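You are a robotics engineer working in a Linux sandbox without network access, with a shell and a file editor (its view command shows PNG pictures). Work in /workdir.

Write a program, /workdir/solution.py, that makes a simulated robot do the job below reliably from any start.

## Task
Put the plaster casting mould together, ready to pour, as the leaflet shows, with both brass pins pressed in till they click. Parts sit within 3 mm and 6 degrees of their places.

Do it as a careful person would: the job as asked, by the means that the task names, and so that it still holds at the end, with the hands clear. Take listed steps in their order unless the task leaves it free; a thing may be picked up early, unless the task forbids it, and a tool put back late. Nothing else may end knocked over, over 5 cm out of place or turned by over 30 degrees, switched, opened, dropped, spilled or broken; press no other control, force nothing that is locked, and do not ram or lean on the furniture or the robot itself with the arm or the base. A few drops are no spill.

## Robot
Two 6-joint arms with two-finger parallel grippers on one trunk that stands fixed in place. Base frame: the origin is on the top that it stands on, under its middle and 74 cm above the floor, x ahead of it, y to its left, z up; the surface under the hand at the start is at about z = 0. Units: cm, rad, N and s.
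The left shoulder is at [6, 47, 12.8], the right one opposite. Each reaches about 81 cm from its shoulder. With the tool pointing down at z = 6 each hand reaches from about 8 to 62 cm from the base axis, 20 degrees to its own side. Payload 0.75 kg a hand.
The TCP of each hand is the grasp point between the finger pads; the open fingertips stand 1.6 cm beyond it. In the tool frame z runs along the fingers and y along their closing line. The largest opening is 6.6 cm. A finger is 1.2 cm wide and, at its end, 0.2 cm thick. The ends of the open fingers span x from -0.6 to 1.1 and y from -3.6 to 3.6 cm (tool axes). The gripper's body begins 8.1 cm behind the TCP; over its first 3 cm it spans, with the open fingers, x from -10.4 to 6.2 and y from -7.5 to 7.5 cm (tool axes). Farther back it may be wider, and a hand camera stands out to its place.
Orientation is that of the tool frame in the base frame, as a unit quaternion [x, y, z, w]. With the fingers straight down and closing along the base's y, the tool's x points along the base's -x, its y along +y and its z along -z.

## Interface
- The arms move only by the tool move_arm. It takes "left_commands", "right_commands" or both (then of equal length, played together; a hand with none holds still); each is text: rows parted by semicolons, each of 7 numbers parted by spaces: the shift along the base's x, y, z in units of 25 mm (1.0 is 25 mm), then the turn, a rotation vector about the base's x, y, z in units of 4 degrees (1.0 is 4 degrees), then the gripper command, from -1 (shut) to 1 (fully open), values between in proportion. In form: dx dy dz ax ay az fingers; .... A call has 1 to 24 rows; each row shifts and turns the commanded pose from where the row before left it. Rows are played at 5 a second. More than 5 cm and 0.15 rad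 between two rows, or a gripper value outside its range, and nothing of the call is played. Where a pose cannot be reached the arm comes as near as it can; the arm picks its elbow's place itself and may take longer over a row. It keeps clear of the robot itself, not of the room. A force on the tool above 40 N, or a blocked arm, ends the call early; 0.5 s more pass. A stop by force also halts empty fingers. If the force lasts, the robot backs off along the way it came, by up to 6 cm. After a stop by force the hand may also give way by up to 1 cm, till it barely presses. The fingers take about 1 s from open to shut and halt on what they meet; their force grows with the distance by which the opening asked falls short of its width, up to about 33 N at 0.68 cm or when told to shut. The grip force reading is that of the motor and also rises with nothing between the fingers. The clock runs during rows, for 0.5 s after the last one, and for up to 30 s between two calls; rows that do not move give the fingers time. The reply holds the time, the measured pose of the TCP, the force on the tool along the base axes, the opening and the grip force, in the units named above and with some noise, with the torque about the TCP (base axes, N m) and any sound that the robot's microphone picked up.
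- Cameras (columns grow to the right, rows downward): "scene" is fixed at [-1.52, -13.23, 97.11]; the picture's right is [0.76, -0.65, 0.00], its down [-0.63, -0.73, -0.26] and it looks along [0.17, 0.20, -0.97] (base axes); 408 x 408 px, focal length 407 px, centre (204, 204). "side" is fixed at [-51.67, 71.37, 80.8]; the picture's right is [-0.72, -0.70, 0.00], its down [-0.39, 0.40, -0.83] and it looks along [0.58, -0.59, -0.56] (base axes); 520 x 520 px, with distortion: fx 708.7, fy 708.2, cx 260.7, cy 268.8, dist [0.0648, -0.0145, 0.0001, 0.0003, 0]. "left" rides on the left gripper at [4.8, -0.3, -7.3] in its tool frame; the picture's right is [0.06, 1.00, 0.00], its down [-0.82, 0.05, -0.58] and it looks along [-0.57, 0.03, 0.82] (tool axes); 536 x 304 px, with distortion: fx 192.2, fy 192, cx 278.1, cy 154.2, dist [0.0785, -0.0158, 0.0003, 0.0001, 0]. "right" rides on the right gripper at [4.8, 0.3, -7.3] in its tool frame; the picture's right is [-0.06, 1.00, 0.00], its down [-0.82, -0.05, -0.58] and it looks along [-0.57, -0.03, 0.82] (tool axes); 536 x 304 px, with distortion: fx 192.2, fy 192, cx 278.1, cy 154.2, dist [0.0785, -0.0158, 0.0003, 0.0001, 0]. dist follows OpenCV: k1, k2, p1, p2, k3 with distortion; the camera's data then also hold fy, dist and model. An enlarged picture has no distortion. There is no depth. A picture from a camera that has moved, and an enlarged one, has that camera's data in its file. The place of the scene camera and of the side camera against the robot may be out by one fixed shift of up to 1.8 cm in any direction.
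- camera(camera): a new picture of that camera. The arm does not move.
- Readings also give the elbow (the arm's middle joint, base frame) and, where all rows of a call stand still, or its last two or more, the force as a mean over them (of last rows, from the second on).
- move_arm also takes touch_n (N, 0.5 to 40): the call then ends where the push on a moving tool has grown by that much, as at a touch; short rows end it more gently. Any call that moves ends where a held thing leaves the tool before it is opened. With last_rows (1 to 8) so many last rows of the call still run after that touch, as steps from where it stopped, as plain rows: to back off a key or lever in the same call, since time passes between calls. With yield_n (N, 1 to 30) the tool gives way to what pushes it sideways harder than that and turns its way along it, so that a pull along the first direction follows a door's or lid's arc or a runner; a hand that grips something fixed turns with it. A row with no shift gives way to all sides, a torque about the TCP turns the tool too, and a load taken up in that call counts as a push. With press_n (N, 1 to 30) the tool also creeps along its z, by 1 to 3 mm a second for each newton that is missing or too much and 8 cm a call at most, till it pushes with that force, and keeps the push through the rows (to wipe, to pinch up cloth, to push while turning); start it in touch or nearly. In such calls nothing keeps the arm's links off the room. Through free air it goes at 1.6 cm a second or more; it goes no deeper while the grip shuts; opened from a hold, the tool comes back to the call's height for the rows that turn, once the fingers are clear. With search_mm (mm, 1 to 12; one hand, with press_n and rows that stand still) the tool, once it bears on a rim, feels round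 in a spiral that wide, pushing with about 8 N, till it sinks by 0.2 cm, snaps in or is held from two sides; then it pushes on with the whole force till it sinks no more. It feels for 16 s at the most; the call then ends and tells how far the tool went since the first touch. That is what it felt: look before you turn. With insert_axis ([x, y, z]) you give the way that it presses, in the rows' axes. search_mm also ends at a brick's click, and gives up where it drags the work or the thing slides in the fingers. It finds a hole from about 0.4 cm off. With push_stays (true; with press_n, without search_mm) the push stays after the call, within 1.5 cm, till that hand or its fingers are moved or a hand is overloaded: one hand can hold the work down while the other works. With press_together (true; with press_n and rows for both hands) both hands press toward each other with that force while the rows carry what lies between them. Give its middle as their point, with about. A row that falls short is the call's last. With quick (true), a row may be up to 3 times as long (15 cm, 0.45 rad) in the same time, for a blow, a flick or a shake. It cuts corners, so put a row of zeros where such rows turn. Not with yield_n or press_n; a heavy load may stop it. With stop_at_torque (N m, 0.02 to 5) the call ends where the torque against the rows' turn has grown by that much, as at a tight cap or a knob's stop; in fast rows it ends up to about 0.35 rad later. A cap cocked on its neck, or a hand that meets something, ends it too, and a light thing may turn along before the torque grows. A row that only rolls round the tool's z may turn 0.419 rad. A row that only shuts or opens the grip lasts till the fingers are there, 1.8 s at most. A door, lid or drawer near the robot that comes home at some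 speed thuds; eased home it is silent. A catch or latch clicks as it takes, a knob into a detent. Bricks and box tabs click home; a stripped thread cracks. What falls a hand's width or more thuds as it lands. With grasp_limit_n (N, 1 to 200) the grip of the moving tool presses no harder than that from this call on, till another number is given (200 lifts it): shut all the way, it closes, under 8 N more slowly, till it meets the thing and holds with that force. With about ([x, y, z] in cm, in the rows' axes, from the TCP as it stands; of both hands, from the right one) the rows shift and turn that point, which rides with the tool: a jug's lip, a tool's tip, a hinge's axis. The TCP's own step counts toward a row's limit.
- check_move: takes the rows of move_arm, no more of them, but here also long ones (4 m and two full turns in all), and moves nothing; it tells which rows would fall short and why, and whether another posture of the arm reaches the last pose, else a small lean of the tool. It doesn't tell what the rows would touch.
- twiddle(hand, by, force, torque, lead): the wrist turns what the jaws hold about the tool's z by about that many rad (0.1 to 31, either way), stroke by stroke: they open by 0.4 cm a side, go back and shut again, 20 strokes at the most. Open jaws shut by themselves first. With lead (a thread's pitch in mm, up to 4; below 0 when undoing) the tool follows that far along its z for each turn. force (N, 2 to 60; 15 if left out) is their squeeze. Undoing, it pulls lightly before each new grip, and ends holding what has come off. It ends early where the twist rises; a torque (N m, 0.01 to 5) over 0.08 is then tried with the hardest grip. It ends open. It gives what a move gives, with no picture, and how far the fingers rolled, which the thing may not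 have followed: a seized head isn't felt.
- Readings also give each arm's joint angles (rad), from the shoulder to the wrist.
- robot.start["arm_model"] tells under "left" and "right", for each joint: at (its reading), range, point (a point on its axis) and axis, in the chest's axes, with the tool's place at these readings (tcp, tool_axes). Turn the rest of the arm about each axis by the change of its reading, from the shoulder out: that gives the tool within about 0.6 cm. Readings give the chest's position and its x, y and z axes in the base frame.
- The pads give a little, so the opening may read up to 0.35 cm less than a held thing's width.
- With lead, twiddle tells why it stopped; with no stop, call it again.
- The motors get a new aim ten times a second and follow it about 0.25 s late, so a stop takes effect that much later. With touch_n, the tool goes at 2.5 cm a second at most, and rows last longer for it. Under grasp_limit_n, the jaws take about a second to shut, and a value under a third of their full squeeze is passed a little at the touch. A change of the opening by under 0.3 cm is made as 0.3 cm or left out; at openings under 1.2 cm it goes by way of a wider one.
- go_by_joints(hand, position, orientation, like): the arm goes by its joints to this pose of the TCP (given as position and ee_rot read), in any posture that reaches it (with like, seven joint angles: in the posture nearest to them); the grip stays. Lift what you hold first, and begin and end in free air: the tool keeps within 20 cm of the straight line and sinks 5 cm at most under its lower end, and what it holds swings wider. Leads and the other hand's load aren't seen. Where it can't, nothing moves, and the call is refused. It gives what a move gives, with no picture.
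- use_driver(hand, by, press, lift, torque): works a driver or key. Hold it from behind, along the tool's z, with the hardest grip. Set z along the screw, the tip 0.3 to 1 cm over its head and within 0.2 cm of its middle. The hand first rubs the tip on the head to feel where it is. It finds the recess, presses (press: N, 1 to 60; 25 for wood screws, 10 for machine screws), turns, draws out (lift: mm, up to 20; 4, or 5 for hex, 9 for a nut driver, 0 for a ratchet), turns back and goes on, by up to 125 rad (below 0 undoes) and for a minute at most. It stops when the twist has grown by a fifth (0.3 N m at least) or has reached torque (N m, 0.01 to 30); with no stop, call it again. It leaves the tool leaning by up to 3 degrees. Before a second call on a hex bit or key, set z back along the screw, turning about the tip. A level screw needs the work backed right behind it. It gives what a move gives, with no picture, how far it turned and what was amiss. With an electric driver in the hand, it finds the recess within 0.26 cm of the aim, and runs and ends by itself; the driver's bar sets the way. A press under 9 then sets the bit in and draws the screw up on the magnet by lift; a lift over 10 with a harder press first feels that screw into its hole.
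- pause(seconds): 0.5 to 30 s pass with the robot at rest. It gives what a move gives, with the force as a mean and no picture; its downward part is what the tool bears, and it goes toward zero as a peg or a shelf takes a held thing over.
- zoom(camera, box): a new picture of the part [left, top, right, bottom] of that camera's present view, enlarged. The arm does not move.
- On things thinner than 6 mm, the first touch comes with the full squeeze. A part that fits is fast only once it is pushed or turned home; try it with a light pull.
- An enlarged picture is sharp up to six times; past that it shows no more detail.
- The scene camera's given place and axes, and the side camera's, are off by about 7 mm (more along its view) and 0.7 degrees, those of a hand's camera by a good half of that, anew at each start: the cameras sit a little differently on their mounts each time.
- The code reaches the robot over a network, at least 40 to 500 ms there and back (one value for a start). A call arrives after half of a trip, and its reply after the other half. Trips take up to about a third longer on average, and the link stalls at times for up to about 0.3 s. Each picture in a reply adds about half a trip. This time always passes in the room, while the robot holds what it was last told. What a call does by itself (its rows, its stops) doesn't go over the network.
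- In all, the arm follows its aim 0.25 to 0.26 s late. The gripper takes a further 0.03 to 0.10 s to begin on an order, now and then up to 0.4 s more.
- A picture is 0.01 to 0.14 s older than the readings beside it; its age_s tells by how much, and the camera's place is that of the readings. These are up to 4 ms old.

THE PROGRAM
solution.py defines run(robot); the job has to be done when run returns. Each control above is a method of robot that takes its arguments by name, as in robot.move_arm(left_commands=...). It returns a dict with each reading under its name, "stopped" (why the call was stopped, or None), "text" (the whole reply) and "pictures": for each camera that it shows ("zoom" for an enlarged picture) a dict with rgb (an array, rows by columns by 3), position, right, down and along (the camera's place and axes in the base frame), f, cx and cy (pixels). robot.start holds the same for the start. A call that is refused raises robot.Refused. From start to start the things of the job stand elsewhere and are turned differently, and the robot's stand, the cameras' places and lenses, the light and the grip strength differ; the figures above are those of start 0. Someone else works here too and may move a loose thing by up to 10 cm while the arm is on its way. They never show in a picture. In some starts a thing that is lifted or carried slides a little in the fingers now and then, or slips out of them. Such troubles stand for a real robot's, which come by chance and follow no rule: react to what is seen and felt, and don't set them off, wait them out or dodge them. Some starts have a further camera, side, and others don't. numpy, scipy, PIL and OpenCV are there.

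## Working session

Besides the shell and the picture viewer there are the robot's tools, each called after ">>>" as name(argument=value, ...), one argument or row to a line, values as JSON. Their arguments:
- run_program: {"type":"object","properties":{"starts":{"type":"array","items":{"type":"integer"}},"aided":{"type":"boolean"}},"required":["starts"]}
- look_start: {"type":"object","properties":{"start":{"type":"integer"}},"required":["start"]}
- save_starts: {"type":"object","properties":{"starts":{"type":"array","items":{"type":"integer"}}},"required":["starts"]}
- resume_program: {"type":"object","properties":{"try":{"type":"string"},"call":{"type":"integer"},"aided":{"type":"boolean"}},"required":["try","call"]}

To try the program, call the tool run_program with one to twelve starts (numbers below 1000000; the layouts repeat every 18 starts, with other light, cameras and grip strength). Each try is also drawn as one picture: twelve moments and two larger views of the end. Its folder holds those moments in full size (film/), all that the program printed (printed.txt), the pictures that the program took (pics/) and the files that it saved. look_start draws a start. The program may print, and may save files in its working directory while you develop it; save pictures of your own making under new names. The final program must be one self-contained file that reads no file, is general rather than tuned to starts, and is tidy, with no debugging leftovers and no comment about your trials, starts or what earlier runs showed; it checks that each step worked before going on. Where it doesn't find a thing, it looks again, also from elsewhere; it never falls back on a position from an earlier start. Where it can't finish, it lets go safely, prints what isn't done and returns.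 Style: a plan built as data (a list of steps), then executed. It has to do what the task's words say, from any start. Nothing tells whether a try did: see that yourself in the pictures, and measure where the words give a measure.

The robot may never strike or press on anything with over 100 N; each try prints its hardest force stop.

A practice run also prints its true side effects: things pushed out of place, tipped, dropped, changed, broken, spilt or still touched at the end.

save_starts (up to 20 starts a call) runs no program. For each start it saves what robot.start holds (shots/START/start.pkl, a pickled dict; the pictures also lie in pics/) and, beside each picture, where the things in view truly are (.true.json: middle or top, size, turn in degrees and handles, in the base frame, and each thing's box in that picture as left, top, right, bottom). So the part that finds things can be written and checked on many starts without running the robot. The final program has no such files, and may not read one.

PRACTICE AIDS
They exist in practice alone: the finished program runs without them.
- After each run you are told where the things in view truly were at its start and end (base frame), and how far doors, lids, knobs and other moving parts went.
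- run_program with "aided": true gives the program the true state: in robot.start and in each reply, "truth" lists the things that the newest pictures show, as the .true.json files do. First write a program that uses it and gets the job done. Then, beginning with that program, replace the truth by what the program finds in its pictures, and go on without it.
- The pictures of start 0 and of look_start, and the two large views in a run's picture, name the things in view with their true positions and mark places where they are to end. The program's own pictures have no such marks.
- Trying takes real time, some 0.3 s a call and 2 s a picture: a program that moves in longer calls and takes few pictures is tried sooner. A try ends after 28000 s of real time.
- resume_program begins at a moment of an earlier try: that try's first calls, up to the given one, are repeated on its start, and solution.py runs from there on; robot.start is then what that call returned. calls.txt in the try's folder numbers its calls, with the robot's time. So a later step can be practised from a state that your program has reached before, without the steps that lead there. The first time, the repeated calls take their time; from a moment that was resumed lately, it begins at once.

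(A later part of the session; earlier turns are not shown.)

>>> run_program(
  starts=[25],
  aided=true,
)

```text
start 25: the program ran to its end; ended at 19 s after 31 calls; force stops 0; side effects: none; picture: runs/007_start25/film.png
truly, at the start (base frame, cm): mould foot middle [55.8, -6.4, 2.6], turned 89.0 degrees; mould half middle [69.2, 11.7, 5.6], turned -59.0 degrees; seam clamp middle [52.8, -22.8, 3.2], turned -52.0 degrees; mould half middle [63.7, -30.4, 6.3], turned -88.0 degrees; seam clamp middle [39.7, -44.5, 1.6], turned -84.0 degrees; plaster collar middle [52.8, 7.6, 2.8], turned 3.0 degrees; slip funnel middle [41.4, 9.0, 3.6], turned -98.0 degrees; locating pin middle [46.7, -11.7, 1.8], turned -23.0 degrees; locating pin middle [42.2, -13.2, 3.4], turned 89.0 degrees; mould leaflet middle [24.5, -1.0, 13.3], turned 83.0 degrees; mould ware board middle [51.8, -6.3, 1.9], turned 89.0 degrees; blue towel middle [32.2, -54.1, 1.9], its own corners [[26.6, -62.3, 0.1], [21.6, -47.6, 0.2], [31.2, -46.6, 2.9], [43.7, -58.1, 0.1]], 25% lying open
truly, at the end (base frame, cm): mould foot middle [55.8, -6.4, 2.6], turned 89.0 degrees; mould half middle [69.2, 11.7, 5.6], turned -59.0 degrees; seam clamp middle [52.8, -22.8, 3.2], turned -52.0 degrees; mould half middle [63.7, -30.4, 6.3], turned -88.0 degrees; seam clamp middle [39.7, -44.5, 1.6], turned -84.0 degrees; plaster collar middle [52.8, 7.6, 2.8], turned 3.0 degrees; slip funnel middle [41.4, 9.0, 3.6], turned -98.0 degrees; locating pin middle [46.7, -11.7, 1.8], turned -23.0 degrees; locating pin middle [42.2, -13.2, 3.4], turned 89.0 degrees; blue towel middle [32.2, -54.1, 1.9], its own corners [[26.6, -62.3, 0.1], [21.6, -47.6, 0.2], [31.2, -46.6, 2.9], [43.7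, -58.1, 0.1]], 25% lying open; folded teal t-shirt middle [54.6, 66.8, 3.1], turned 91.0 degrees; folded teal t-shirt middle [53.7, 66.3, 1.0], turned 89.0 degrees; teal t-shirt middle [38.2, 41.5, 3.5], its own corners (two of the hem, then the upper outer ends) [[46.2, 40.9, 0.2], [38.3, 38.9, 0.1], [36.4, 51.3, 0.1], [44.2, 34.1, 0.3]], the middle of its top edge [28.9, 46.7, 0.2], 18% lying open
```

```bash
cd /workdir; python3 - <<'EOF'
import pickle,glob,cv2,numpy as np
d=sorted(glob.glob('runs/*'))[-1]
L=pickle.load(open(d+'/log.pkl','rb'))
print([t if isinstance(t,str) else t[0] for t,c,r in L])
ims=[cv2.resize(r['pictures']['zoom']['rgb'][...,::-1],(400,400),interpolation=cv2.INTER_AREA) for t,c,r in L if t[0]=='side']
ims+= [np.zeros_like(ims[0])]*(12-len(ims))
cv2.imwrite('w/m0.png',np.vstack([np.hstack(ims[4*k:4*k+4]) for k in range(3)]))
EOF
```

```text
['park', 'park', 'scene', 'tile', 'tile', 'tile', 'tile', 'tile', 'tile', 'tile', 'tile', 'tile', 'scene', 'scene', 'scene', 'scene', 'scene', 'scene', 'scene', 'scene', 'scene', 'side', 'side', 'side', 'side', 'side', 'side', 'side', 'side', 'side', 'side']
```

View /workdir/w/m0.png

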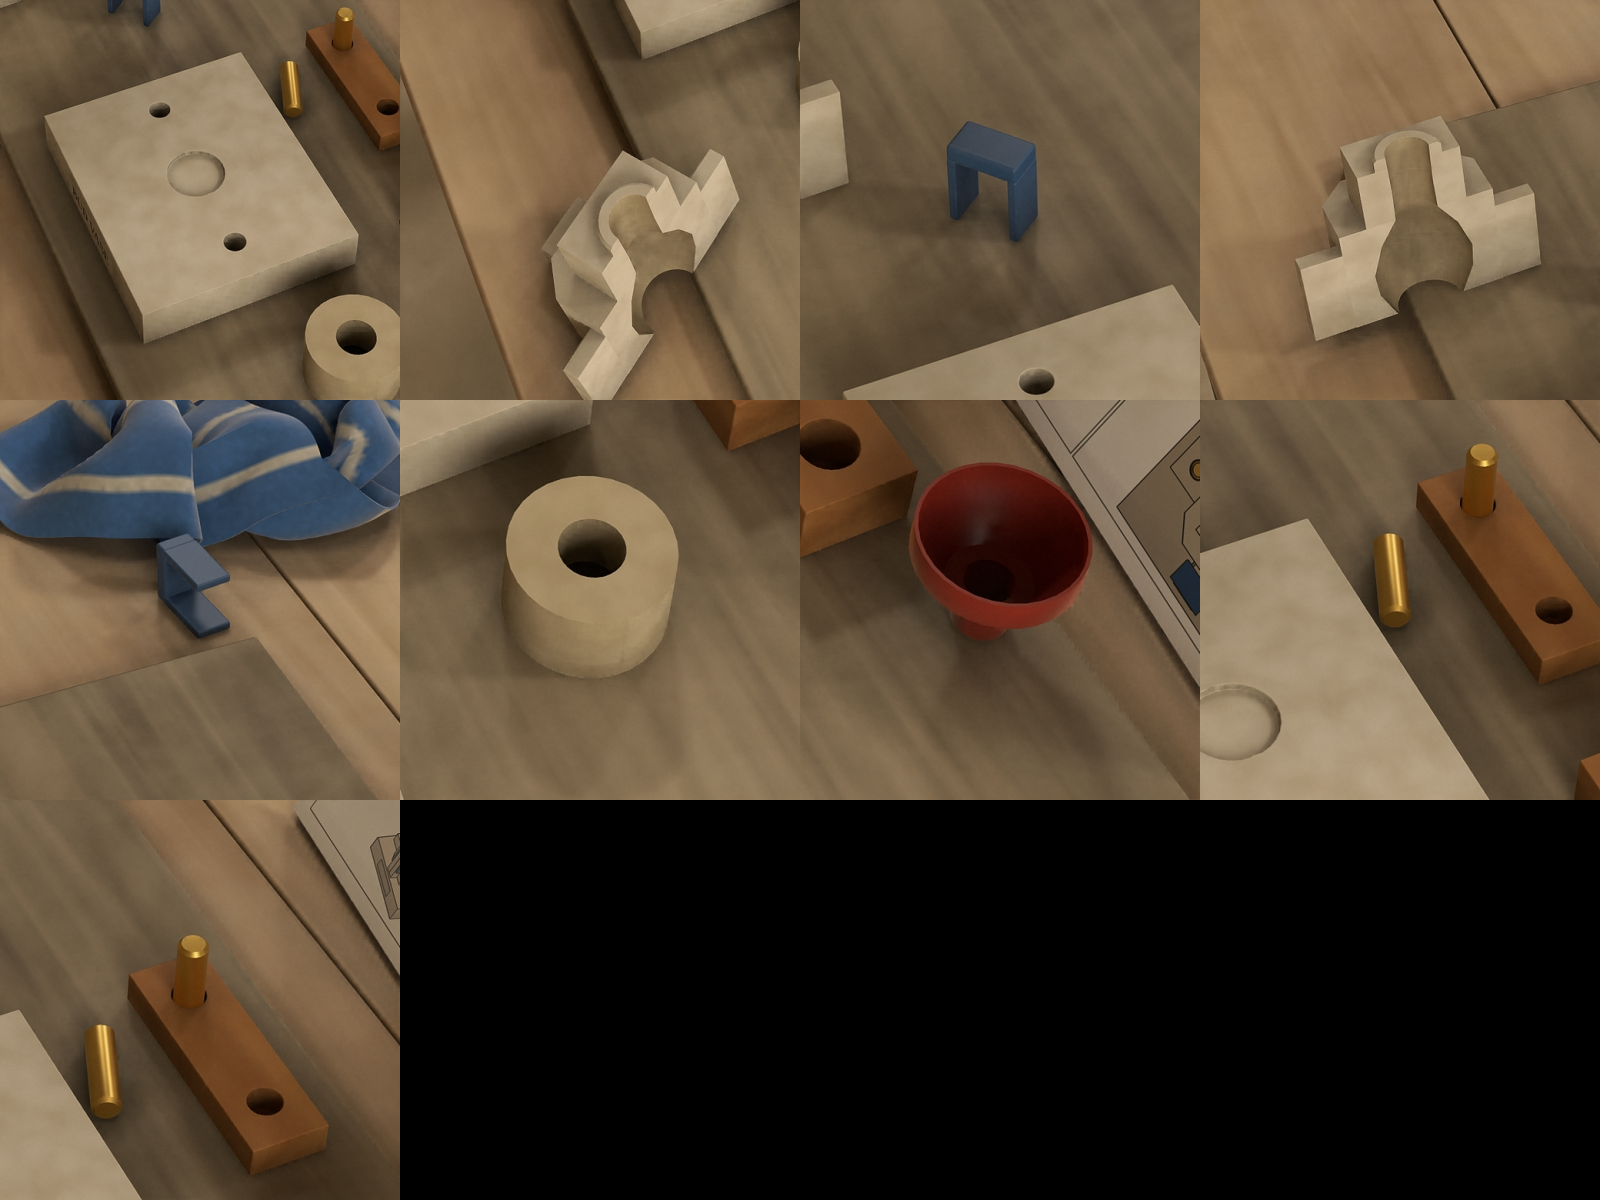

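>>> run_program(
  starts=[18,19,24,28,17,29,22,13,27,34,12],
  aided=true,
)

```text
start 18: the program ran to its end; ended at 23 s after 28 calls; force stops 0; side effects: none; picture: runs/008_start18/film.png
truly, at the start (base frame, cm): mould foot middle [15.0, -2.5, 2.6], turned -90.0 degrees; mould half middle [2.0, -26.5, 5.7], turned 174.0 degrees; seam clamp middle [24.5, 30.1, 3.2], turned 95.0 degrees; mould half middle [8.8, 26.5, 6.3], turned 166.0 degrees; seam clamp middle [29.7, 31.4, 3.2], turned -23.0 degrees; plaster collar middle [31.4, -20.7, 2.8], turned 38.0 degrees; slip funnel middle [33.7, -13.1, 1.8], turned 148.0 degrees; locating pin middle [20.8, -15.6, 1.8], turned 113.0 degrees; locating pin middle [25.1, -14.4, 1.8], turned -145.0 degrees; mould ware board middle [19.0, -2.5, 1.9], turned -90.0 degrees; mould leaflet middle [49.2, 3.8, 13.3], turned -85.0 degrees; blue towel middle [37.7, 44.1, 1.9], its own corners [[43.4, 52.3, 0.1], [48.4, 37.6, 0.2], [38.8, 36.6, 2.9], [26.3, 48.1, 0.1]], 25% lying open
truly, at the end (base frame, cm): mould foot middle [15.0, -2.5, 2.6], turned -90.0 degrees; mould half middle [2.0, -26.5, 5.7], turned 174.0 degrees; seam clamp middle [24.5, 30.1, 3.2], turned 95.0 degrees; mould half middle [8.8, 26.5, 6.3], turned 166.0 degrees; seam clamp middle [29.7, 31.4, 3.2], turned -23.0 degrees; plaster collar middle [31.4, -20.7, 2.8], turned 38.0 degrees; slip funnel middle [33.7, -13.1, 1.8], turned 148.0 degrees; locating pin middle [20.8, -15.6, 1.8], turned 113.0 degrees; locating pin middle [25.1, -14.4, 1.8], turned -145.0 degrees; teal t-shirt middle [31.8, -51.5, 3.5], its own corners (two of the hem, then the upper outer ends) [[23.8, -50.9, 0.2], [31.7, -48.9, 0.1], [33.6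, -61.3, 0.1], [25.8, -44.2, 0.3]], the middle of its top edge [41.1, -56.7, 0.2], 18% lying open; blue towel middle [37.7, 44.1, 1.9], its own corners [[43.4, 52.3, 0.1], [48.4, 37.6, 0.2], [38.8, 36.6, 2.9], [26.3, 48.1, 0.1]], 25% lying open; folded teal t-shirt middle [15.5, -76.8, 3.1], turned -89.0 degrees; folded teal t-shirt middle [16.3, -76.3, 1.0], turned -91.0 degrees

start 19: the program ran to its end; ended at 11 s after 31 calls; force stops 0; side effects: none; picture: runs/008_start19/film.png
truly, at the start (base frame, cm): mould foot middle [15.0, -2.5, 2.6], turned -90.0 degrees; mould half middle [3.3, -26.1, 5.8], turned -134.0 degrees; seam clamp middle [2.9, 24.1, 1.6], turned 26.0 degrees; mould half middle [5.5, 15.9, 6.3], turned -65.0 degrees; seam clamp middle [24.2, 21.6, 3.2], turned -9.0 degrees; plaster collar middle [26.1, -18.8, 2.8], turned -171.0 degrees; slip funnel middle [29.2, -26.2, 3.6], turned -174.0 degrees; locating pin middle [24.8, 3.2, 1.8], turned -95.0 degrees; locating pin middle [31.3, -18.2, 1.8], turned 111.0 degrees; mould leaflet middle [45.2, -7.2, 13.3], turned -91.0 degrees; mould ware board middle [19.0, -2.5, 1.9], turned -90.0 degrees; blue towel middle [37.7, 44.1, 1.9], its own corners [[43.4, 52.3, 0.1], [48.4, 37.6, 0.2], [38.8, 36.6, 2.9], [26.3, 48.1, 0.1]], 25% lying open; teal t-shirt middle [31.8, -51.5, 3.5], its own corners (two of the hem, then the upper outer ends) [[23.8, -50.9, 0.2], [31.7, -48.9, 0.1], [33.6, -61.3, 0.1], [25.8, -44.2, 0.3]], the middle of its top edge [41.1, -56.7, 0.2], 18% lying open
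truly, at the end (base frame, cm): mould foot middle [15.0, -2.5, 2.6], turned -90.0 degrees; mould half middle [3.3, -26.1, 5.8], turned -134.0 degrees; seam clamp middle [2.9, 24.1, 1.6], turned 26.0 degrees; mould half middle [5.5, 15.9, 6.3], turned -65.0 degrees; seam clamp middle [24.2, 21.6, 3.2], turned -9.0 degrees; plaster collar middle [26.1, -18.8, 2.8], turned -171.0 degrees; slip funnel middle [29.2, -26.2, 3.6], turned -174.0 degrees; locating pin middle [24.8, 3.2, 1.8], turned -95.0 degrees; locating pin middle [31.3, -18.2, 1.8], turned 111.0 degrees; teal t-shirt middle [31.8, -51.5, 3.5], its own corners (two of the hem, then the upper outer ends) [[23.8, -50.9, 0.2], [31.7, -48.9, 0.1], [33.6, -61.3, 0.1], [25.8, -44.2, 0.3]], the middle of its top edge [41.1, -56.7, 0.2], 18% lying open; blue towel middle [37.7, 44.1, 1.9], its own corners [[43.4, 52.3, 0.1], [48.4, 37.6, 0.2], [38.8, 36.6, 2.9], [26.3, 48.1, 0.1]], 25% lying open; folded teal t-shirt middle [15.5, -76.8, 3.1], turned -89.0 degrees; folded teal t-shirt middle [16.3, -76.3, 1.0], turned -91.0 degrees

start 24: the program ran to its end; ended at 12 s after 28 calls; force stops 0; side effects: none; picture: runs/008_start24/film.png
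truly, at the start (base frame, cm): mould foot middle [55.5, -7.8, 2.6], turned 90.0 degrees; mould half middle [61.3, 8.2, 6.3], turned -128.0 degrees; seam clamp middle [41.6, -26.2, 3.2], turned -166.0 degrees; mould half middle [61.0, -32.7, 6.3], turned -152.0 degrees; seam clamp middle [39.9, -47.0, 0.9], turned -25.0 degrees; plaster collar middle [46.2, 10.2, 2.8], turned 0.0 degrees; slip funnel middle [39.3, -14.1, 3.6], turned 19.0 degrees; locating pin middle [35.4, -14.0, 0.6], turned 63.0 degrees; locating pin middle [43.9, 16.3, 1.8], turned 39.0 degrees; folded teal t-shirt middle [54.6, 66.8, 3.1], turned 91.0 degrees; folded teal t-shirt middle [53.7, 66.3, 1.0], turned 89.0 degrees; teal t-shirt middle [38.2, 41.5, 3.5], its own corners (two of the hem, then the upper outer ends) [[46.2, 40.9, 0.2], [38.3, 38.9, 0.1], [36.4, 51.3, 0.1], [44.2, 34.1, 0.3]], the middle of its top edge [28.9, 46.7, 0.2], 18% lying open; mould leaflet middle [22.6, -2.5, 13.3], turned 91.0 degrees; blue towel middle [32.3, -54.2, 1.9], its own corners [[26.6, -62.3, 0.1], [21.6, -47.6, 0.2], [31.1, -46.7, 2.8], [43.7, -58.5, 0.1]], 26% lying open; mould ware board middle [51.5, -7.8, 1.9], turned 90.0 degrees
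truly, at the end (base frame, cm): mould foot middle [55.5, -7.8, 2.6], turned 90.0 degrees; mould half middle [61.3, 8.2, 6.3], turned -128.0 degrees; seam clamp middle [41.6, -26.2, 3.2], turned -166.0 degrees; mould half middle [61.0, -32.7, 6.3], turned -152.0 degrees; seam clamp middle [39.9, -47.0, 0.9], turned -25.0 degrees; plaster collar middle [46.2, 10.2, 2.8], turned 0.0 degrees; slip funnel middle [39.3, -14.1, 3.6], turned 19.0 degrees; locating pin middle [35.4, -14.0, 0.6], turned 63.0 degrees; locating pin middle [43.9, 16.3, 1.8], turned 39.0 degrees; blue towel middle [32.3, -54.2, 1.9], its own corners [[26.6, -62.3, 0.1], [21.6, -47.6, 0.2], [31.1, -46.7, 2.8], [43.7, -58.5, 0.1]], 26% lying open; folded teal t-shirt middle [54.6, 66.8, 3.1], turned 91.0 degrees; folded teal t-shirt middle [53.7, 66.3, 1.0], turned 89.0 degrees; teal t-shirt middle [38.2, 41.5, 3.5], its own corners (two of the hem, then the upper outer ends) [[46.2, 40.9, 0.2], [38.3, 38.9, 0.1], [36.4, 51.3, 0.1], [44.2, 34.1, 0.3]], the middle of its top edge [28.9, 46.7, 0.2], 18% lying open

start 28: the program ran to its end; ended at 16 s after 31 calls; force stops 0; side effects: none; picture: runs/008_start28/film.png
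truly, at the start (base frame, cm): mould foot middle [15.0, -2.5, 2.6], turned -90.0 degrees; mould half middle [2.3, -20.9, 5.7], turned 118.0 degrees; seam clamp middle [3.5, 26.7, 1.5], turned -120.0 degrees; mould half middle [16.3, 14.4, 6.3], turned 32.0 degrees; seam clamp middle [29.8, 27.5, 3.2], turned 121.0 degrees; plaster collar middle [31.5, -25.6, 2.8], turned -161.0 degrees; slip funnel middle [18.7, -24.6, 3.6], turned 27.0 degrees; locating pin middle [31.6, -18.2, 1.8], turned 119.0 degrees; locating pin middle [31.4, -12.5, 1.8], turned -141.0 degrees; mould leaflet middle [46.3, 6.6, 13.3], turned -90.0 degrees; mould ware board middle [19.0, -2.5, 1.9], turned -90.0 degrees; blue towel middle [37.7, 44.1, 1.9], its own corners [[43.4, 52.3, 0.1], [48.4, 37.6, 0.2], [38.8, 36.6, 2.9], [26.3, 48.1, 0.1]], 25% lying open; teal t-shirt middle [31.8, -51.5, 3.5], its own corners (two of the hem, then the upper outer ends) [[23.8, -50.9, 0.2], [31.7, -48.9, 0.1], [33.6, -61.3, 0.1], [25.8, -44.1, 0.3]], the middle of its top edge [41.1, -56.7, 0.2], 18% lying open
truly, at the end (base frame, cm): mould foot middle [15.0, -2.5, 2.6], turned -90.0 degrees; mould half middle [2.3, -20.9, 5.7], turned 118.0 degrees; seam clamp middle [3.5, 26.7, 1.5], turned -120.0 degrees; mould half middle [16.3, 14.4, 6.3], turned 32.0 degrees; seam clamp middle [29.8, 27.5, 3.2], turned 121.0 degrees; plaster collar middle [31.5, -25.6, 2.8], turned -161.0 degrees; slip funnel middle [18.7, -24.6, 3.6], turned 27.0 degrees; locating pin middle [31.6, -18.2, 1.8], turned 119.0 degrees; locating pin middle [31.4, -12.5, 1.8], turned -141.0 degrees; teal t-shirt middle [31.8, -51.5, 3.5], its own corners (two of the hem, then the upper outer ends) [[23.8, -50.9, 0.2],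 [31.7, -48.9, 0.1], [33.6, -61.3, 0.1], [25.8, -44.1, 0.3]], the middle of its top edge [41.1, -56.7, 0.2], 18% lying open; blue towel middle [37.7, 44.1, 1.9], its own corners [[43.4, 52.3, 0.1], [48.4, 37.6, 0.2], [38.8, 36.6, 2.9], [26.3, 48.1, 0.1]], 25% lying open; folded teal t-shirt middle [15.5, -76.8, 3.1], turned -89.0 degrees; folded teal t-shirt middle [16.4, -76.3, 1.0], turned -91.0 degrees

start 17: the program ran to its end; ended at 13 s after 28 calls; force stops 0; side effects: none; picture: runs/008_start17/film.png
truly, at the start (base frame, cm): mould foot middle [15.0, -2.5, 2.6], turned -90.0 degrees; mould half middle [18.0, -25.6, 6.3], turned -82.0 degrees; seam clamp middle [27.9, 35.2, 1.6], turned 82.0 degrees; mould half middle [2.3, 23.5, 5.7], turned 126.0 degrees; seam clamp middle [20.1, 13.0, 3.2], turned -130.0 degrees; plaster collar middle [31.8, -24.6, 2.8], turned 105.0 degrees; slip funnel middle [33.0, -7.1, 2.5], turned 93.0 degrees; locating pin middle [32.5, -15.2, 1.6], turned 24.0 degrees; locating pin middle [20.5, -18.8, 1.8], turned -176.0 degrees; mould leaflet middle [49.4, 2.9, 13.3], turned -91.0 degrees; mould ware board middle [19.0, -2.5, 1.9], turned -90.0 degrees; blue towel middle [37.7, 44.1, 1.9], its own corners [[43.4, 52.3, 0.1], [48.4, 37.6, 0.2], [38.8, 36.6, 2.9], [26.3, 48.1, 0.1]], 25% lying open
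truly, at the end (base frame, cm): mould foot middle [15.0, -2.5, 2.6], turned -90.0 degrees; mould half middle [18.0, -25.6, 6.3], turned -82.0 degrees; seam clamp middle [27.9, 35.2, 1.6], turned 82.0 degrees; mould half middle [2.3, 23.5, 5.7], turned 126.0 degrees; seam clamp middle [20.1, 13.0, 3.2], turned -130.0 degrees; plaster collar middle [31.8, -24.6, 2.8], turned 105.0 degrees; slip funnel middle [33.0, -7.1, 2.5], turned 93.0 degrees; locating pin middle [32.5, -15.2, 1.6], turned 24.0 degrees; locating pin middle [20.5, -18.8, 1.8], turned -176.0 degrees; teal t-shirt middle [31.8, -51.5, 3.5], its own corners (two of the hem, then the upper outer ends) [[23.8, -50.9, 0.2], [31.7, -48.9, 0.1], [33.6, -61.3, 0.1], [25.8, -44.2, 0.3]], the middle of its top edge [41.1, -56.7, 0.2], 18% lying open; blue towel middle [37.7, 44.1, 1.9], its own corners [[43.4, 52.3, 0.1], [48.4, 37.6, 0.2], [38.8, 36.6, 2.9], [26.3, 48.1, 0.1]], 25% lying open

start 29: the program ran to its end; ended at 18 s after 28 calls; force stops 0; side effects: none; picture: runs/008_start29/film.png
truly, at the start (base frame, cm): mould foot middle [15.0, -2.5, 2.6], turned -90.0 degrees; mould half middle [20.7, -23.6, 6.3], turned -58.0 degrees; seam clamp middle [31.6, 22.8, 3.2], turned -75.0 degrees; mould half middle [17.4, 27.5, 6.3], turned 137.0 degrees; seam clamp middle [1.5, 25.0, 0.9], turned -102.0 degrees; plaster collar middle [33.5, -24.5, 2.4], turned -2.0 degrees; slip funnel middle [34.9, -12.0, 1.8], turned -153.0 degrees; locating pin middle [7.0, -12.4, 1.8], turned -162.0 degrees; locating pin middle [33.1, -1.3, 0.6], turned 2.0 degrees; mould leaflet middle [48.4, -8.1, 13.3], turned -91.0 degrees; mould ware board middle [19.0, -2.5, 1.9], turned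 -90.0 degrees; blue towel middle [37.7, 44.1, 1.9], its own corners [[43.4, 52.3, 0.1], [48.4, 37.6, 0.2], [38.8, 36.6, 2.9], [26.3, 48.1, 0.1]], 25% lying open
truly, at the end (base frame, cm): mould foot middle [15.0, -2.5, 2.6], turned -90.0 degrees; mould half middle [20.7, -23.6, 6.3], turned -58.0 degrees; seam clamp middle [31.6, 22.8, 3.2], turned -75.0 degrees; mould half middle [17.4, 27.5, 6.3], turned 137.0 degrees; seam clamp middle [1.5, 25.0, 0.9], turned -102.0 degrees; plaster collar middle [33.5, -24.5, 2.4], turned -2.0 degrees; slip funnel middle [34.9, -12.0, 1.8], turned -153.0 degrees; locating pin middle [7.0, -12.4, 1.8], turned -162.0 degrees; locating pin middle [33.1, -1.3, 0.6], turned 2.0 degrees; teal t-shirt middle [31.8, -51.5, 3.5], its own corners (two of the hem, then the upper outer ends) [[23.8, -50.9, 0.2], [31.7, -48.9, 0.1], [33.6, -61.3, 0.1], [25.8, -44.1, 0.3]], the middle of its top edge [41.1, -56.7, 0.2], 18% lying open; blue towel middle [37.7, 44.1, 1.9], its own corners [[43.4, 52.3, 0.1], [48.4, 37.6, 0.2], [38.8, 36.6, 2.9], [26.3, 48.1, 0.1]], 25% lying open; folded teal t-shirt middle [15.5, -76.8, 3.1], turned -89.0 degrees; folded teal t-shirt middle [16.4, -76.3, 1.0], turned -91.0 degrees

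start 22: the program ran to its end; ended at 12 s after 31 calls; force stops 0; side effects: none; picture: runs/008_start22/film.png
truly, at the start (base frame, cm): mould foot middle [15.6, -11.3, 2.6], turned -91.0 degrees; mould half middle [14.0, -25.0, 6.3], turned -90.0 degrees; seam clamp middle [7.2, 25.9, 3.2], turned -175.0 degrees; mould half middle [17.3, 25.5, 6.3], turned 130.0 degrees; seam clamp middle [31.8, 34.2, 1.6], turned -4.0 degrees; plaster collar middle [29.7, -19.5, 2.8], turned -96.0 degrees; slip funnel middle [27.5, -11.0, 4.2], turned -90.0 degrees; locating pin middle [19.4, 3.9, 1.8], turned 138.0 degrees; locating pin middle [8.1, 0.2, 1.8], turned -167.0 degrees; mould leaflet middle [49.2, 3.4, 13.3], turned -87.0 degrees; mould ware board middle [19.0, -2.5, 1.9], turned -90.0 degrees; blue towel middle [37.7, 44.1, 1.9], its own corners [[43.4, 52.3, 0.1], [48.4, 37.6, 0.2], [38.8, 36.6, 2.9], [26.3, 48.1, 0.1]], 25% lying open
truly, at the end (base frame, cm): mould foot middle [15.6, -11.3, 2.6], turned -91.0 degrees; mould half middle [14.0, -25.0, 6.3], turned -90.0 degrees; seam clamp middle [7.2, 25.9, 3.2], turned -175.0 degrees; mould half middle [17.3, 25.5, 6.3], turned 130.0 degrees; seam clamp middle [31.8, 34.2, 1.6], turned -4.0 degrees; plaster collar middle [29.7, -19.5, 2.8], turned -96.0 degrees; slip funnel middle [27.5, -11.0, 4.2], turned -90.0 degrees; locating pin middle [19.4, 3.9, 1.8], turned 138.0 degrees; locating pin middle [8.1, 0.2, 1.8], turned -167.0 degrees; teal t-shirt middle [31.8, -51.5, 3.5], its own corners (two of the hem, then the upper outer ends) [[23.8, -50.9, 0.2], [31.7, -48.9, 0.1], [33.6, -61.3, 0.1], [25.8, -44.1, 0.3]], the middle of its top edge [41.1, -56.7, 0.2], 18% lying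 open; blue towel middle [37.7, 44.1, 1.9], its own corners [[43.4, 52.3, 0.1], [48.4, 37.6, 0.2], [38.8, 36.6, 2.9], [26.3, 48.1, 0.1]], 25% lying open

start 13: the program ran to its end; ended at 13 s after 28 calls; force stops 0; side effects: none; picture: runs/008_start13/film.png
truly, at the start (base frame, cm): mould foot middle [15.8, -2.3, 2.6], turned -91.0 degrees; mould half middle [14.6, -24.8, 6.3], turned -91.0 degrees; seam clamp middle [30.4, 22.8, 3.2], turned 54.0 degrees; mould half middle [16.5, 23.6, 6.3], turned 124.0 degrees; seam clamp middle [4.2, 12.0, 1.6], turned -162.0 degrees; plaster collar middle [11.1, -16.1, 2.8], turned 102.0 degrees; slip funnel middle [33.7, -10.1, 2.5], turned -98.0 degrees; locating pin middle [22.8, -14.4, 1.8], turned 67.0 degrees; locating pin middle [16.5, -17.1, 1.8], turned -128.0 degrees; mould leaflet middle [48.4, -4.3, 13.3], turned -93.0 degrees; mould ware board middle [19.8, -2.3, 1.9], turned -91.0 degrees; blue towel middle [37.7, 44.1, 1.9], its own corners [[43.4, 52.3, 0.1], [48.4, 37.6, 0.2], [38.8, 36.6, 2.9], [26.3, 48.1, 0.1]], 25% lying open
truly, at the end (base frame, cm): mould foot middle [15.8, -2.3, 2.6], turned -91.0 degrees; mould half middle [14.6, -24.8, 6.3], turned -91.0 degrees; seam clamp middle [30.4, 22.8, 3.2], turned 54.0 degrees; mould half middle [16.5, 23.6, 6.3], turned 124.0 degrees; seam clamp middle [4.2, 12.0, 1.6], turned -162.0 degrees; plaster collar middle [11.1, -16.1, 2.8], turned 102.0 degrees; slip funnel middle [33.7, -10.1, 2.5], turned -98.0 degrees; locating pin middle [22.8, -14.4, 1.8], turned 67.0 degrees; locating pin middle [16.5, -17.1, 1.8], turned -128.0 degrees; teal t-shirt middle [31.8, -51.5, 3.5], its own corners (two of the hem,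 then the upper outer ends) [[23.8, -50.9, 0.2], [31.7, -48.9, 0.1], [33.6, -61.3, 0.1], [25.8, -44.1, 0.3]], the middle of its top edge [41.1, -56.7, 0.2], 18% lying open; blue towel middle [37.7, 44.1, 1.9], its own corners [[43.4, 52.3, 0.1], [48.4, 37.6, 0.2], [38.8, 36.6, 2.9], [26.3, 48.1, 0.1]], 25% lying open

start 27: the program ran to its end; ended at 9 s after 28 calls; force stops 0; side effects: none; picture: runs/008_start27/film.png
truly, at the start (base frame, cm): mould foot middle [56.9, -7.4, 2.6], turned 88.0 degrees; mould half middle [65.3, 17.4, 6.3], turned 0.0 degrees; seam clamp middle [40.6, -38.0, 3.2], turned -16.0 degrees; mould half middle [46.4, -29.0, 6.3], turned -134.0 degrees; seam clamp middle [59.5, -39.9, 3.2], turned -164.0 degrees; plaster collar middle [67.8, 5.1, 2.4], turned 95.0 degrees; slip funnel middle [50.6, 12.4, 3.6], turned -4.0 degrees; locating pin middle [41.1, 14.9, 1.8], turned 44.0 degrees; locating pin middle [39.0, -3.7, 0.6], turned 177.0 degrees; folded teal t-shirt middle [54.6, 66.8, 3.1], turned 91.0 degrees; folded teal t-shirt middle [53.7, 66.3, 1.0], turned 89.0 degrees; teal t-shirt middle [38.2, 41.5, 3.5], its own corners (two of the hem, then the upper outer ends) [[46.2, 40.9, 0.2], [38.3, 38.9, 0.1], [36.4, 51.3, 0.1], [44.2, 34.1, 0.3]], the middle of its top edge [28.9, 46.7, 0.2], 18% lying open; mould leaflet middle [23.0, 2.0, 13.3], turned 90.0 degrees; mould ware board middle [52.9, -7.2, 1.9], turned 88.0 degrees; blue towel middle [32.2, -54.1, 1.9], its own corners [[26.6, -62.3, 0.1], [21.6, -47.6, 0.2], [31.2, -46.6, 2.9], [43.7, -58.1, 0.1]], 25% lying open
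truly, at the end (base frame, cm): mould foot middle [56.9, -7.4, 2.6], turned 88.0 degrees; mould half middle [65.3, 17.4, 6.3], turned 0.0 degrees; seam clamp middle [40.6, -38.0, 3.2], turned -16.0 degrees; mould half middle [46.4, -29.0, 6.3], turned -134.0 degrees; seam clamp middle [59.5, -39.9, 3.2], turned -164.0 degrees; plaster collar middle [67.8, 5.1, 2.4], turned 95.0 degrees; slip funnel middle [50.6, 12.4, 3.6], turned -4.0 degrees; locating pin middle [41.1, 14.9, 1.8], turned 44.0 degrees; locating pin middle [39.0, -3.7, 0.6], turned 177.0 degrees; blue towel middle [32.2, -54.1, 1.9], its own corners [[26.6, -62.3, 0.1], [21.6, -47.6, 0.2], [31.2, -46.6, 2.9], [43.7, -58.1, 0.1]], 25% lying open; folded teal t-shirt middle [54.6, 66.8, 3.1], turned 91.0 degrees; folded teal t-shirt middle [53.7, 66.3, 1.0], turned 89.0 degrees; teal t-shirt middle [38.2, 41.5, 3.5], its own corners (two of the hem, then the upper outer ends) [[46.2, 40.9, 0.2], [38.3, 38.9, 0.1], [36.4, 51.3, 0.1], [44.2, 34.1, 0.3]], the middle of its top edge [28.9, 46.7, 0.2], 18% lying open

start 34: the program ran to its end; ended at 24 s after 31 calls; force stops 0; side effects: none; picture: runs/008_start34/film.png
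truly, at the start (base frame, cm): mould foot middle [15.0, -2.5, 2.6], turned -90.0 degrees; mould half middle [12.0, -26.8, 6.3], turned 15.0 degrees; seam clamp middle [11.5, 12.9, 3.2], turned 112.0 degrees; mould half middle [8.1, 26.1, 6.3], turned -57.0 degrees; seam clamp middle [22.9, 33.5, 2.0], turned 99.0 degrees; plaster collar middle [29.7, -22.5, 2.8], turned 138.0 degrees; slip funnel middle [14.8, -15.1, 3.6], turned -172.0 degrees; locating pin middle [20.2, -15.2, 1.8], turned 171.0 degrees; locating pin middle [21.0, -24.6, 1.8], turned 153.0 degrees; mould leaflet middle [47.7, -5.8, 13.3], turned -93.0 degrees; mould ware board middle [19.0, -2.5, 1.9], turned -90.0 degrees; blue towel middle [37.7, 44.1, 1.9], its own corners [[43.4, 52.3, 0.1], [48.4, 37.6, 0.2], [38.8, 36.6, 2.9], [26.3, 48.1, 0.1]], 25% lying open; teal t-shirt middle [31.8, -51.5, 3.5], its own corners (two of the hem, then the upper outer ends) [[23.8, -50.9, 0.2], [31.7, -48.9, 0.1], [33.6, -61.3, 0.1], [25.8, -44.1, 0.3]], the middle of its top edge [41.1, -56.7, 0.2], 18% lying open
truly, at the end (base frame, cm): mould foot middle [15.0, -2.5, 2.6], turned -90.0 degrees; mould half middle [12.0, -26.8, 6.3], turned 15.0 degrees; seam clamp middle [11.5, 12.9, 3.2], turned 112.0 degrees; mould half middle [8.1, 26.1, 6.3], turned -57.0 degrees; seam clamp middle [22.9, 33.5, 2.0], turned 99.0 degrees; plaster collar middle [29.7, -22.5, 2.8], turned 138.0 degrees; slip funnel middle [14.8, -15.1, 3.6], turned -172.0 degrees; locating pin middle [20.2, -15.2, 1.8], turned 171.0 degrees; locating pin middle [21.0, -24.6, 1.8], turned 153.0 degrees; teal t-shirt middle [31.8, -51.5, 3.5], its own corners (two of the hem, then the upper outer ends) [[23.8, -50.9, 0.2], [31.7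, -48.9, 0.1], [33.6, -61.3, 0.1], [25.8, -44.1, 0.3]], the middle of its top edge [41.1, -56.7, 0.2], 18% lying open; blue towel middle [37.7, 44.1, 1.9], its own corners [[43.4, 52.3, 0.1], [48.4, 37.6, 0.2], [38.8, 36.6, 2.9], [26.3, 48.1, 0.1]], 25% lying open; folded teal t-shirt middle [15.5, -76.8, 3.1], turned -89.0 degrees; folded teal t-shirt middle [16.4, -76.3, 1.0], turned -91.0 degrees

start 12: the program ran to its end; ended at 11 s after 28 calls; force stops 0; side effects: none; picture: runs/008_start12/film.png
truly, at the start (base frame, cm): mould foot middle [17.0, 2.4, 2.6], turned -13.0 degrees; mould half middle [14.4, -25.6, 6.3], turned 96.0 degrees; seam clamp middle [29.6, 19.8, 3.2], turned -125.0 degrees; mould half middle [19.4, 19.1, 6.3], turned 11.0 degrees; seam clamp middle [13.2, 34.3, 1.6], turned 122.0 degrees; plaster collar middle [27.0, -21.5, 2.8], turned -90.0 degrees; slip funnel middle [18.4, -16.5, 3.6], turned -73.0 degrees; locating pin middle [27.6, -15.0, 1.8], turned -141.0 degrees; locating pin middle [4.1, -12.4, 0.6], turned -171.0 degrees; mould ware board middle [19.0, -2.5, 1.9], turned -90.0 degrees; mould leaflet middle [46.2, -12.6, 13.3], turned -92.0 degrees; blue towel middle [37.7, 44.1, 1.9], its own corners [[43.4, 52.3, 0.1], [48.4, 37.6, 0.2], [38.8, 36.6, 2.9], [26.3, 48.1, 0.1]], 25% lying open
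truly, at the end (base frame, cm): mould foot middle [17.0, 2.4, 2.6], turned -13.0 degrees; mould half middle [14.4, -25.6, 6.3], turned 96.0 degrees; seam clamp middle [29.6, 19.8, 3.2], turned -125.0 degrees; mould half middle [19.4, 19.1, 6.3], turned 11.0 degrees; seam clamp middle [13.2, 34.3, 1.6], turned 122.0 degrees; plaster collar middle [27.0, -21.5, 2.8], turned -90.0 degrees; slip funnel middle [18.4, -16.5, 3.6], turned -73.0 degrees; locating pin middle [27.6, -15.0, 1.8], turned -141.0 degrees; locating pin middle [4.1, -12.4, 0.6], turned -171.0 degrees; teal t-shirt middle [31.8, -51.5, 3.5], its own corners (two of the hem, then the upper outer ends) [[23.8, -50.9, 0.2], [31.7, -48.9, 0.1], [33.6, -61.3, 0.1], [25.8, -44.2, 0.3]], the middle of its top edge [41.1, -56.7, 0.2], 18% lying open; blue towel middle [37.7, 44.1, 1.9], its own corners [[43.4, 52.3, 0.1], [48.4, 37.6, 0.2], [38.8, 36.6, 2.9], [26.3, 48.1, 0.1]], 25% lying open; folded teal t-shirt middle [15.5, -76.8, 3.1], turned -89.0 degrees; folded teal t-shirt middle [16.3, -76.3, 1.0], turned -91.0 degrees
```

```bash
cd /workdir
python3 - <<'EOF'
import pickle,glob,cv2,numpy as np
ims={}
for d in sorted(glob.glob('runs/008*')):
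    L=pickle.load(open(d+'/log.pkl','rb'))
    for t,c,r in L:
        if t[0]=='side': ims.setdefault(t[1]['name'],[]).append(cv2.resize(r['pictures']['zoom']['rgb'][...,::-1],(330,330),interpolation=cv2.INTER_AREA))
a=ims['mould half'][:12]+ims['slip funnel'][:6]+ims['seam clamp'][:6]
cv2.imwrite('w/m0.png',np.vstack([np.hstack(a[6*k:6*k+6]) for k in range(4)]))
EOF
```

```text
(no output)
```

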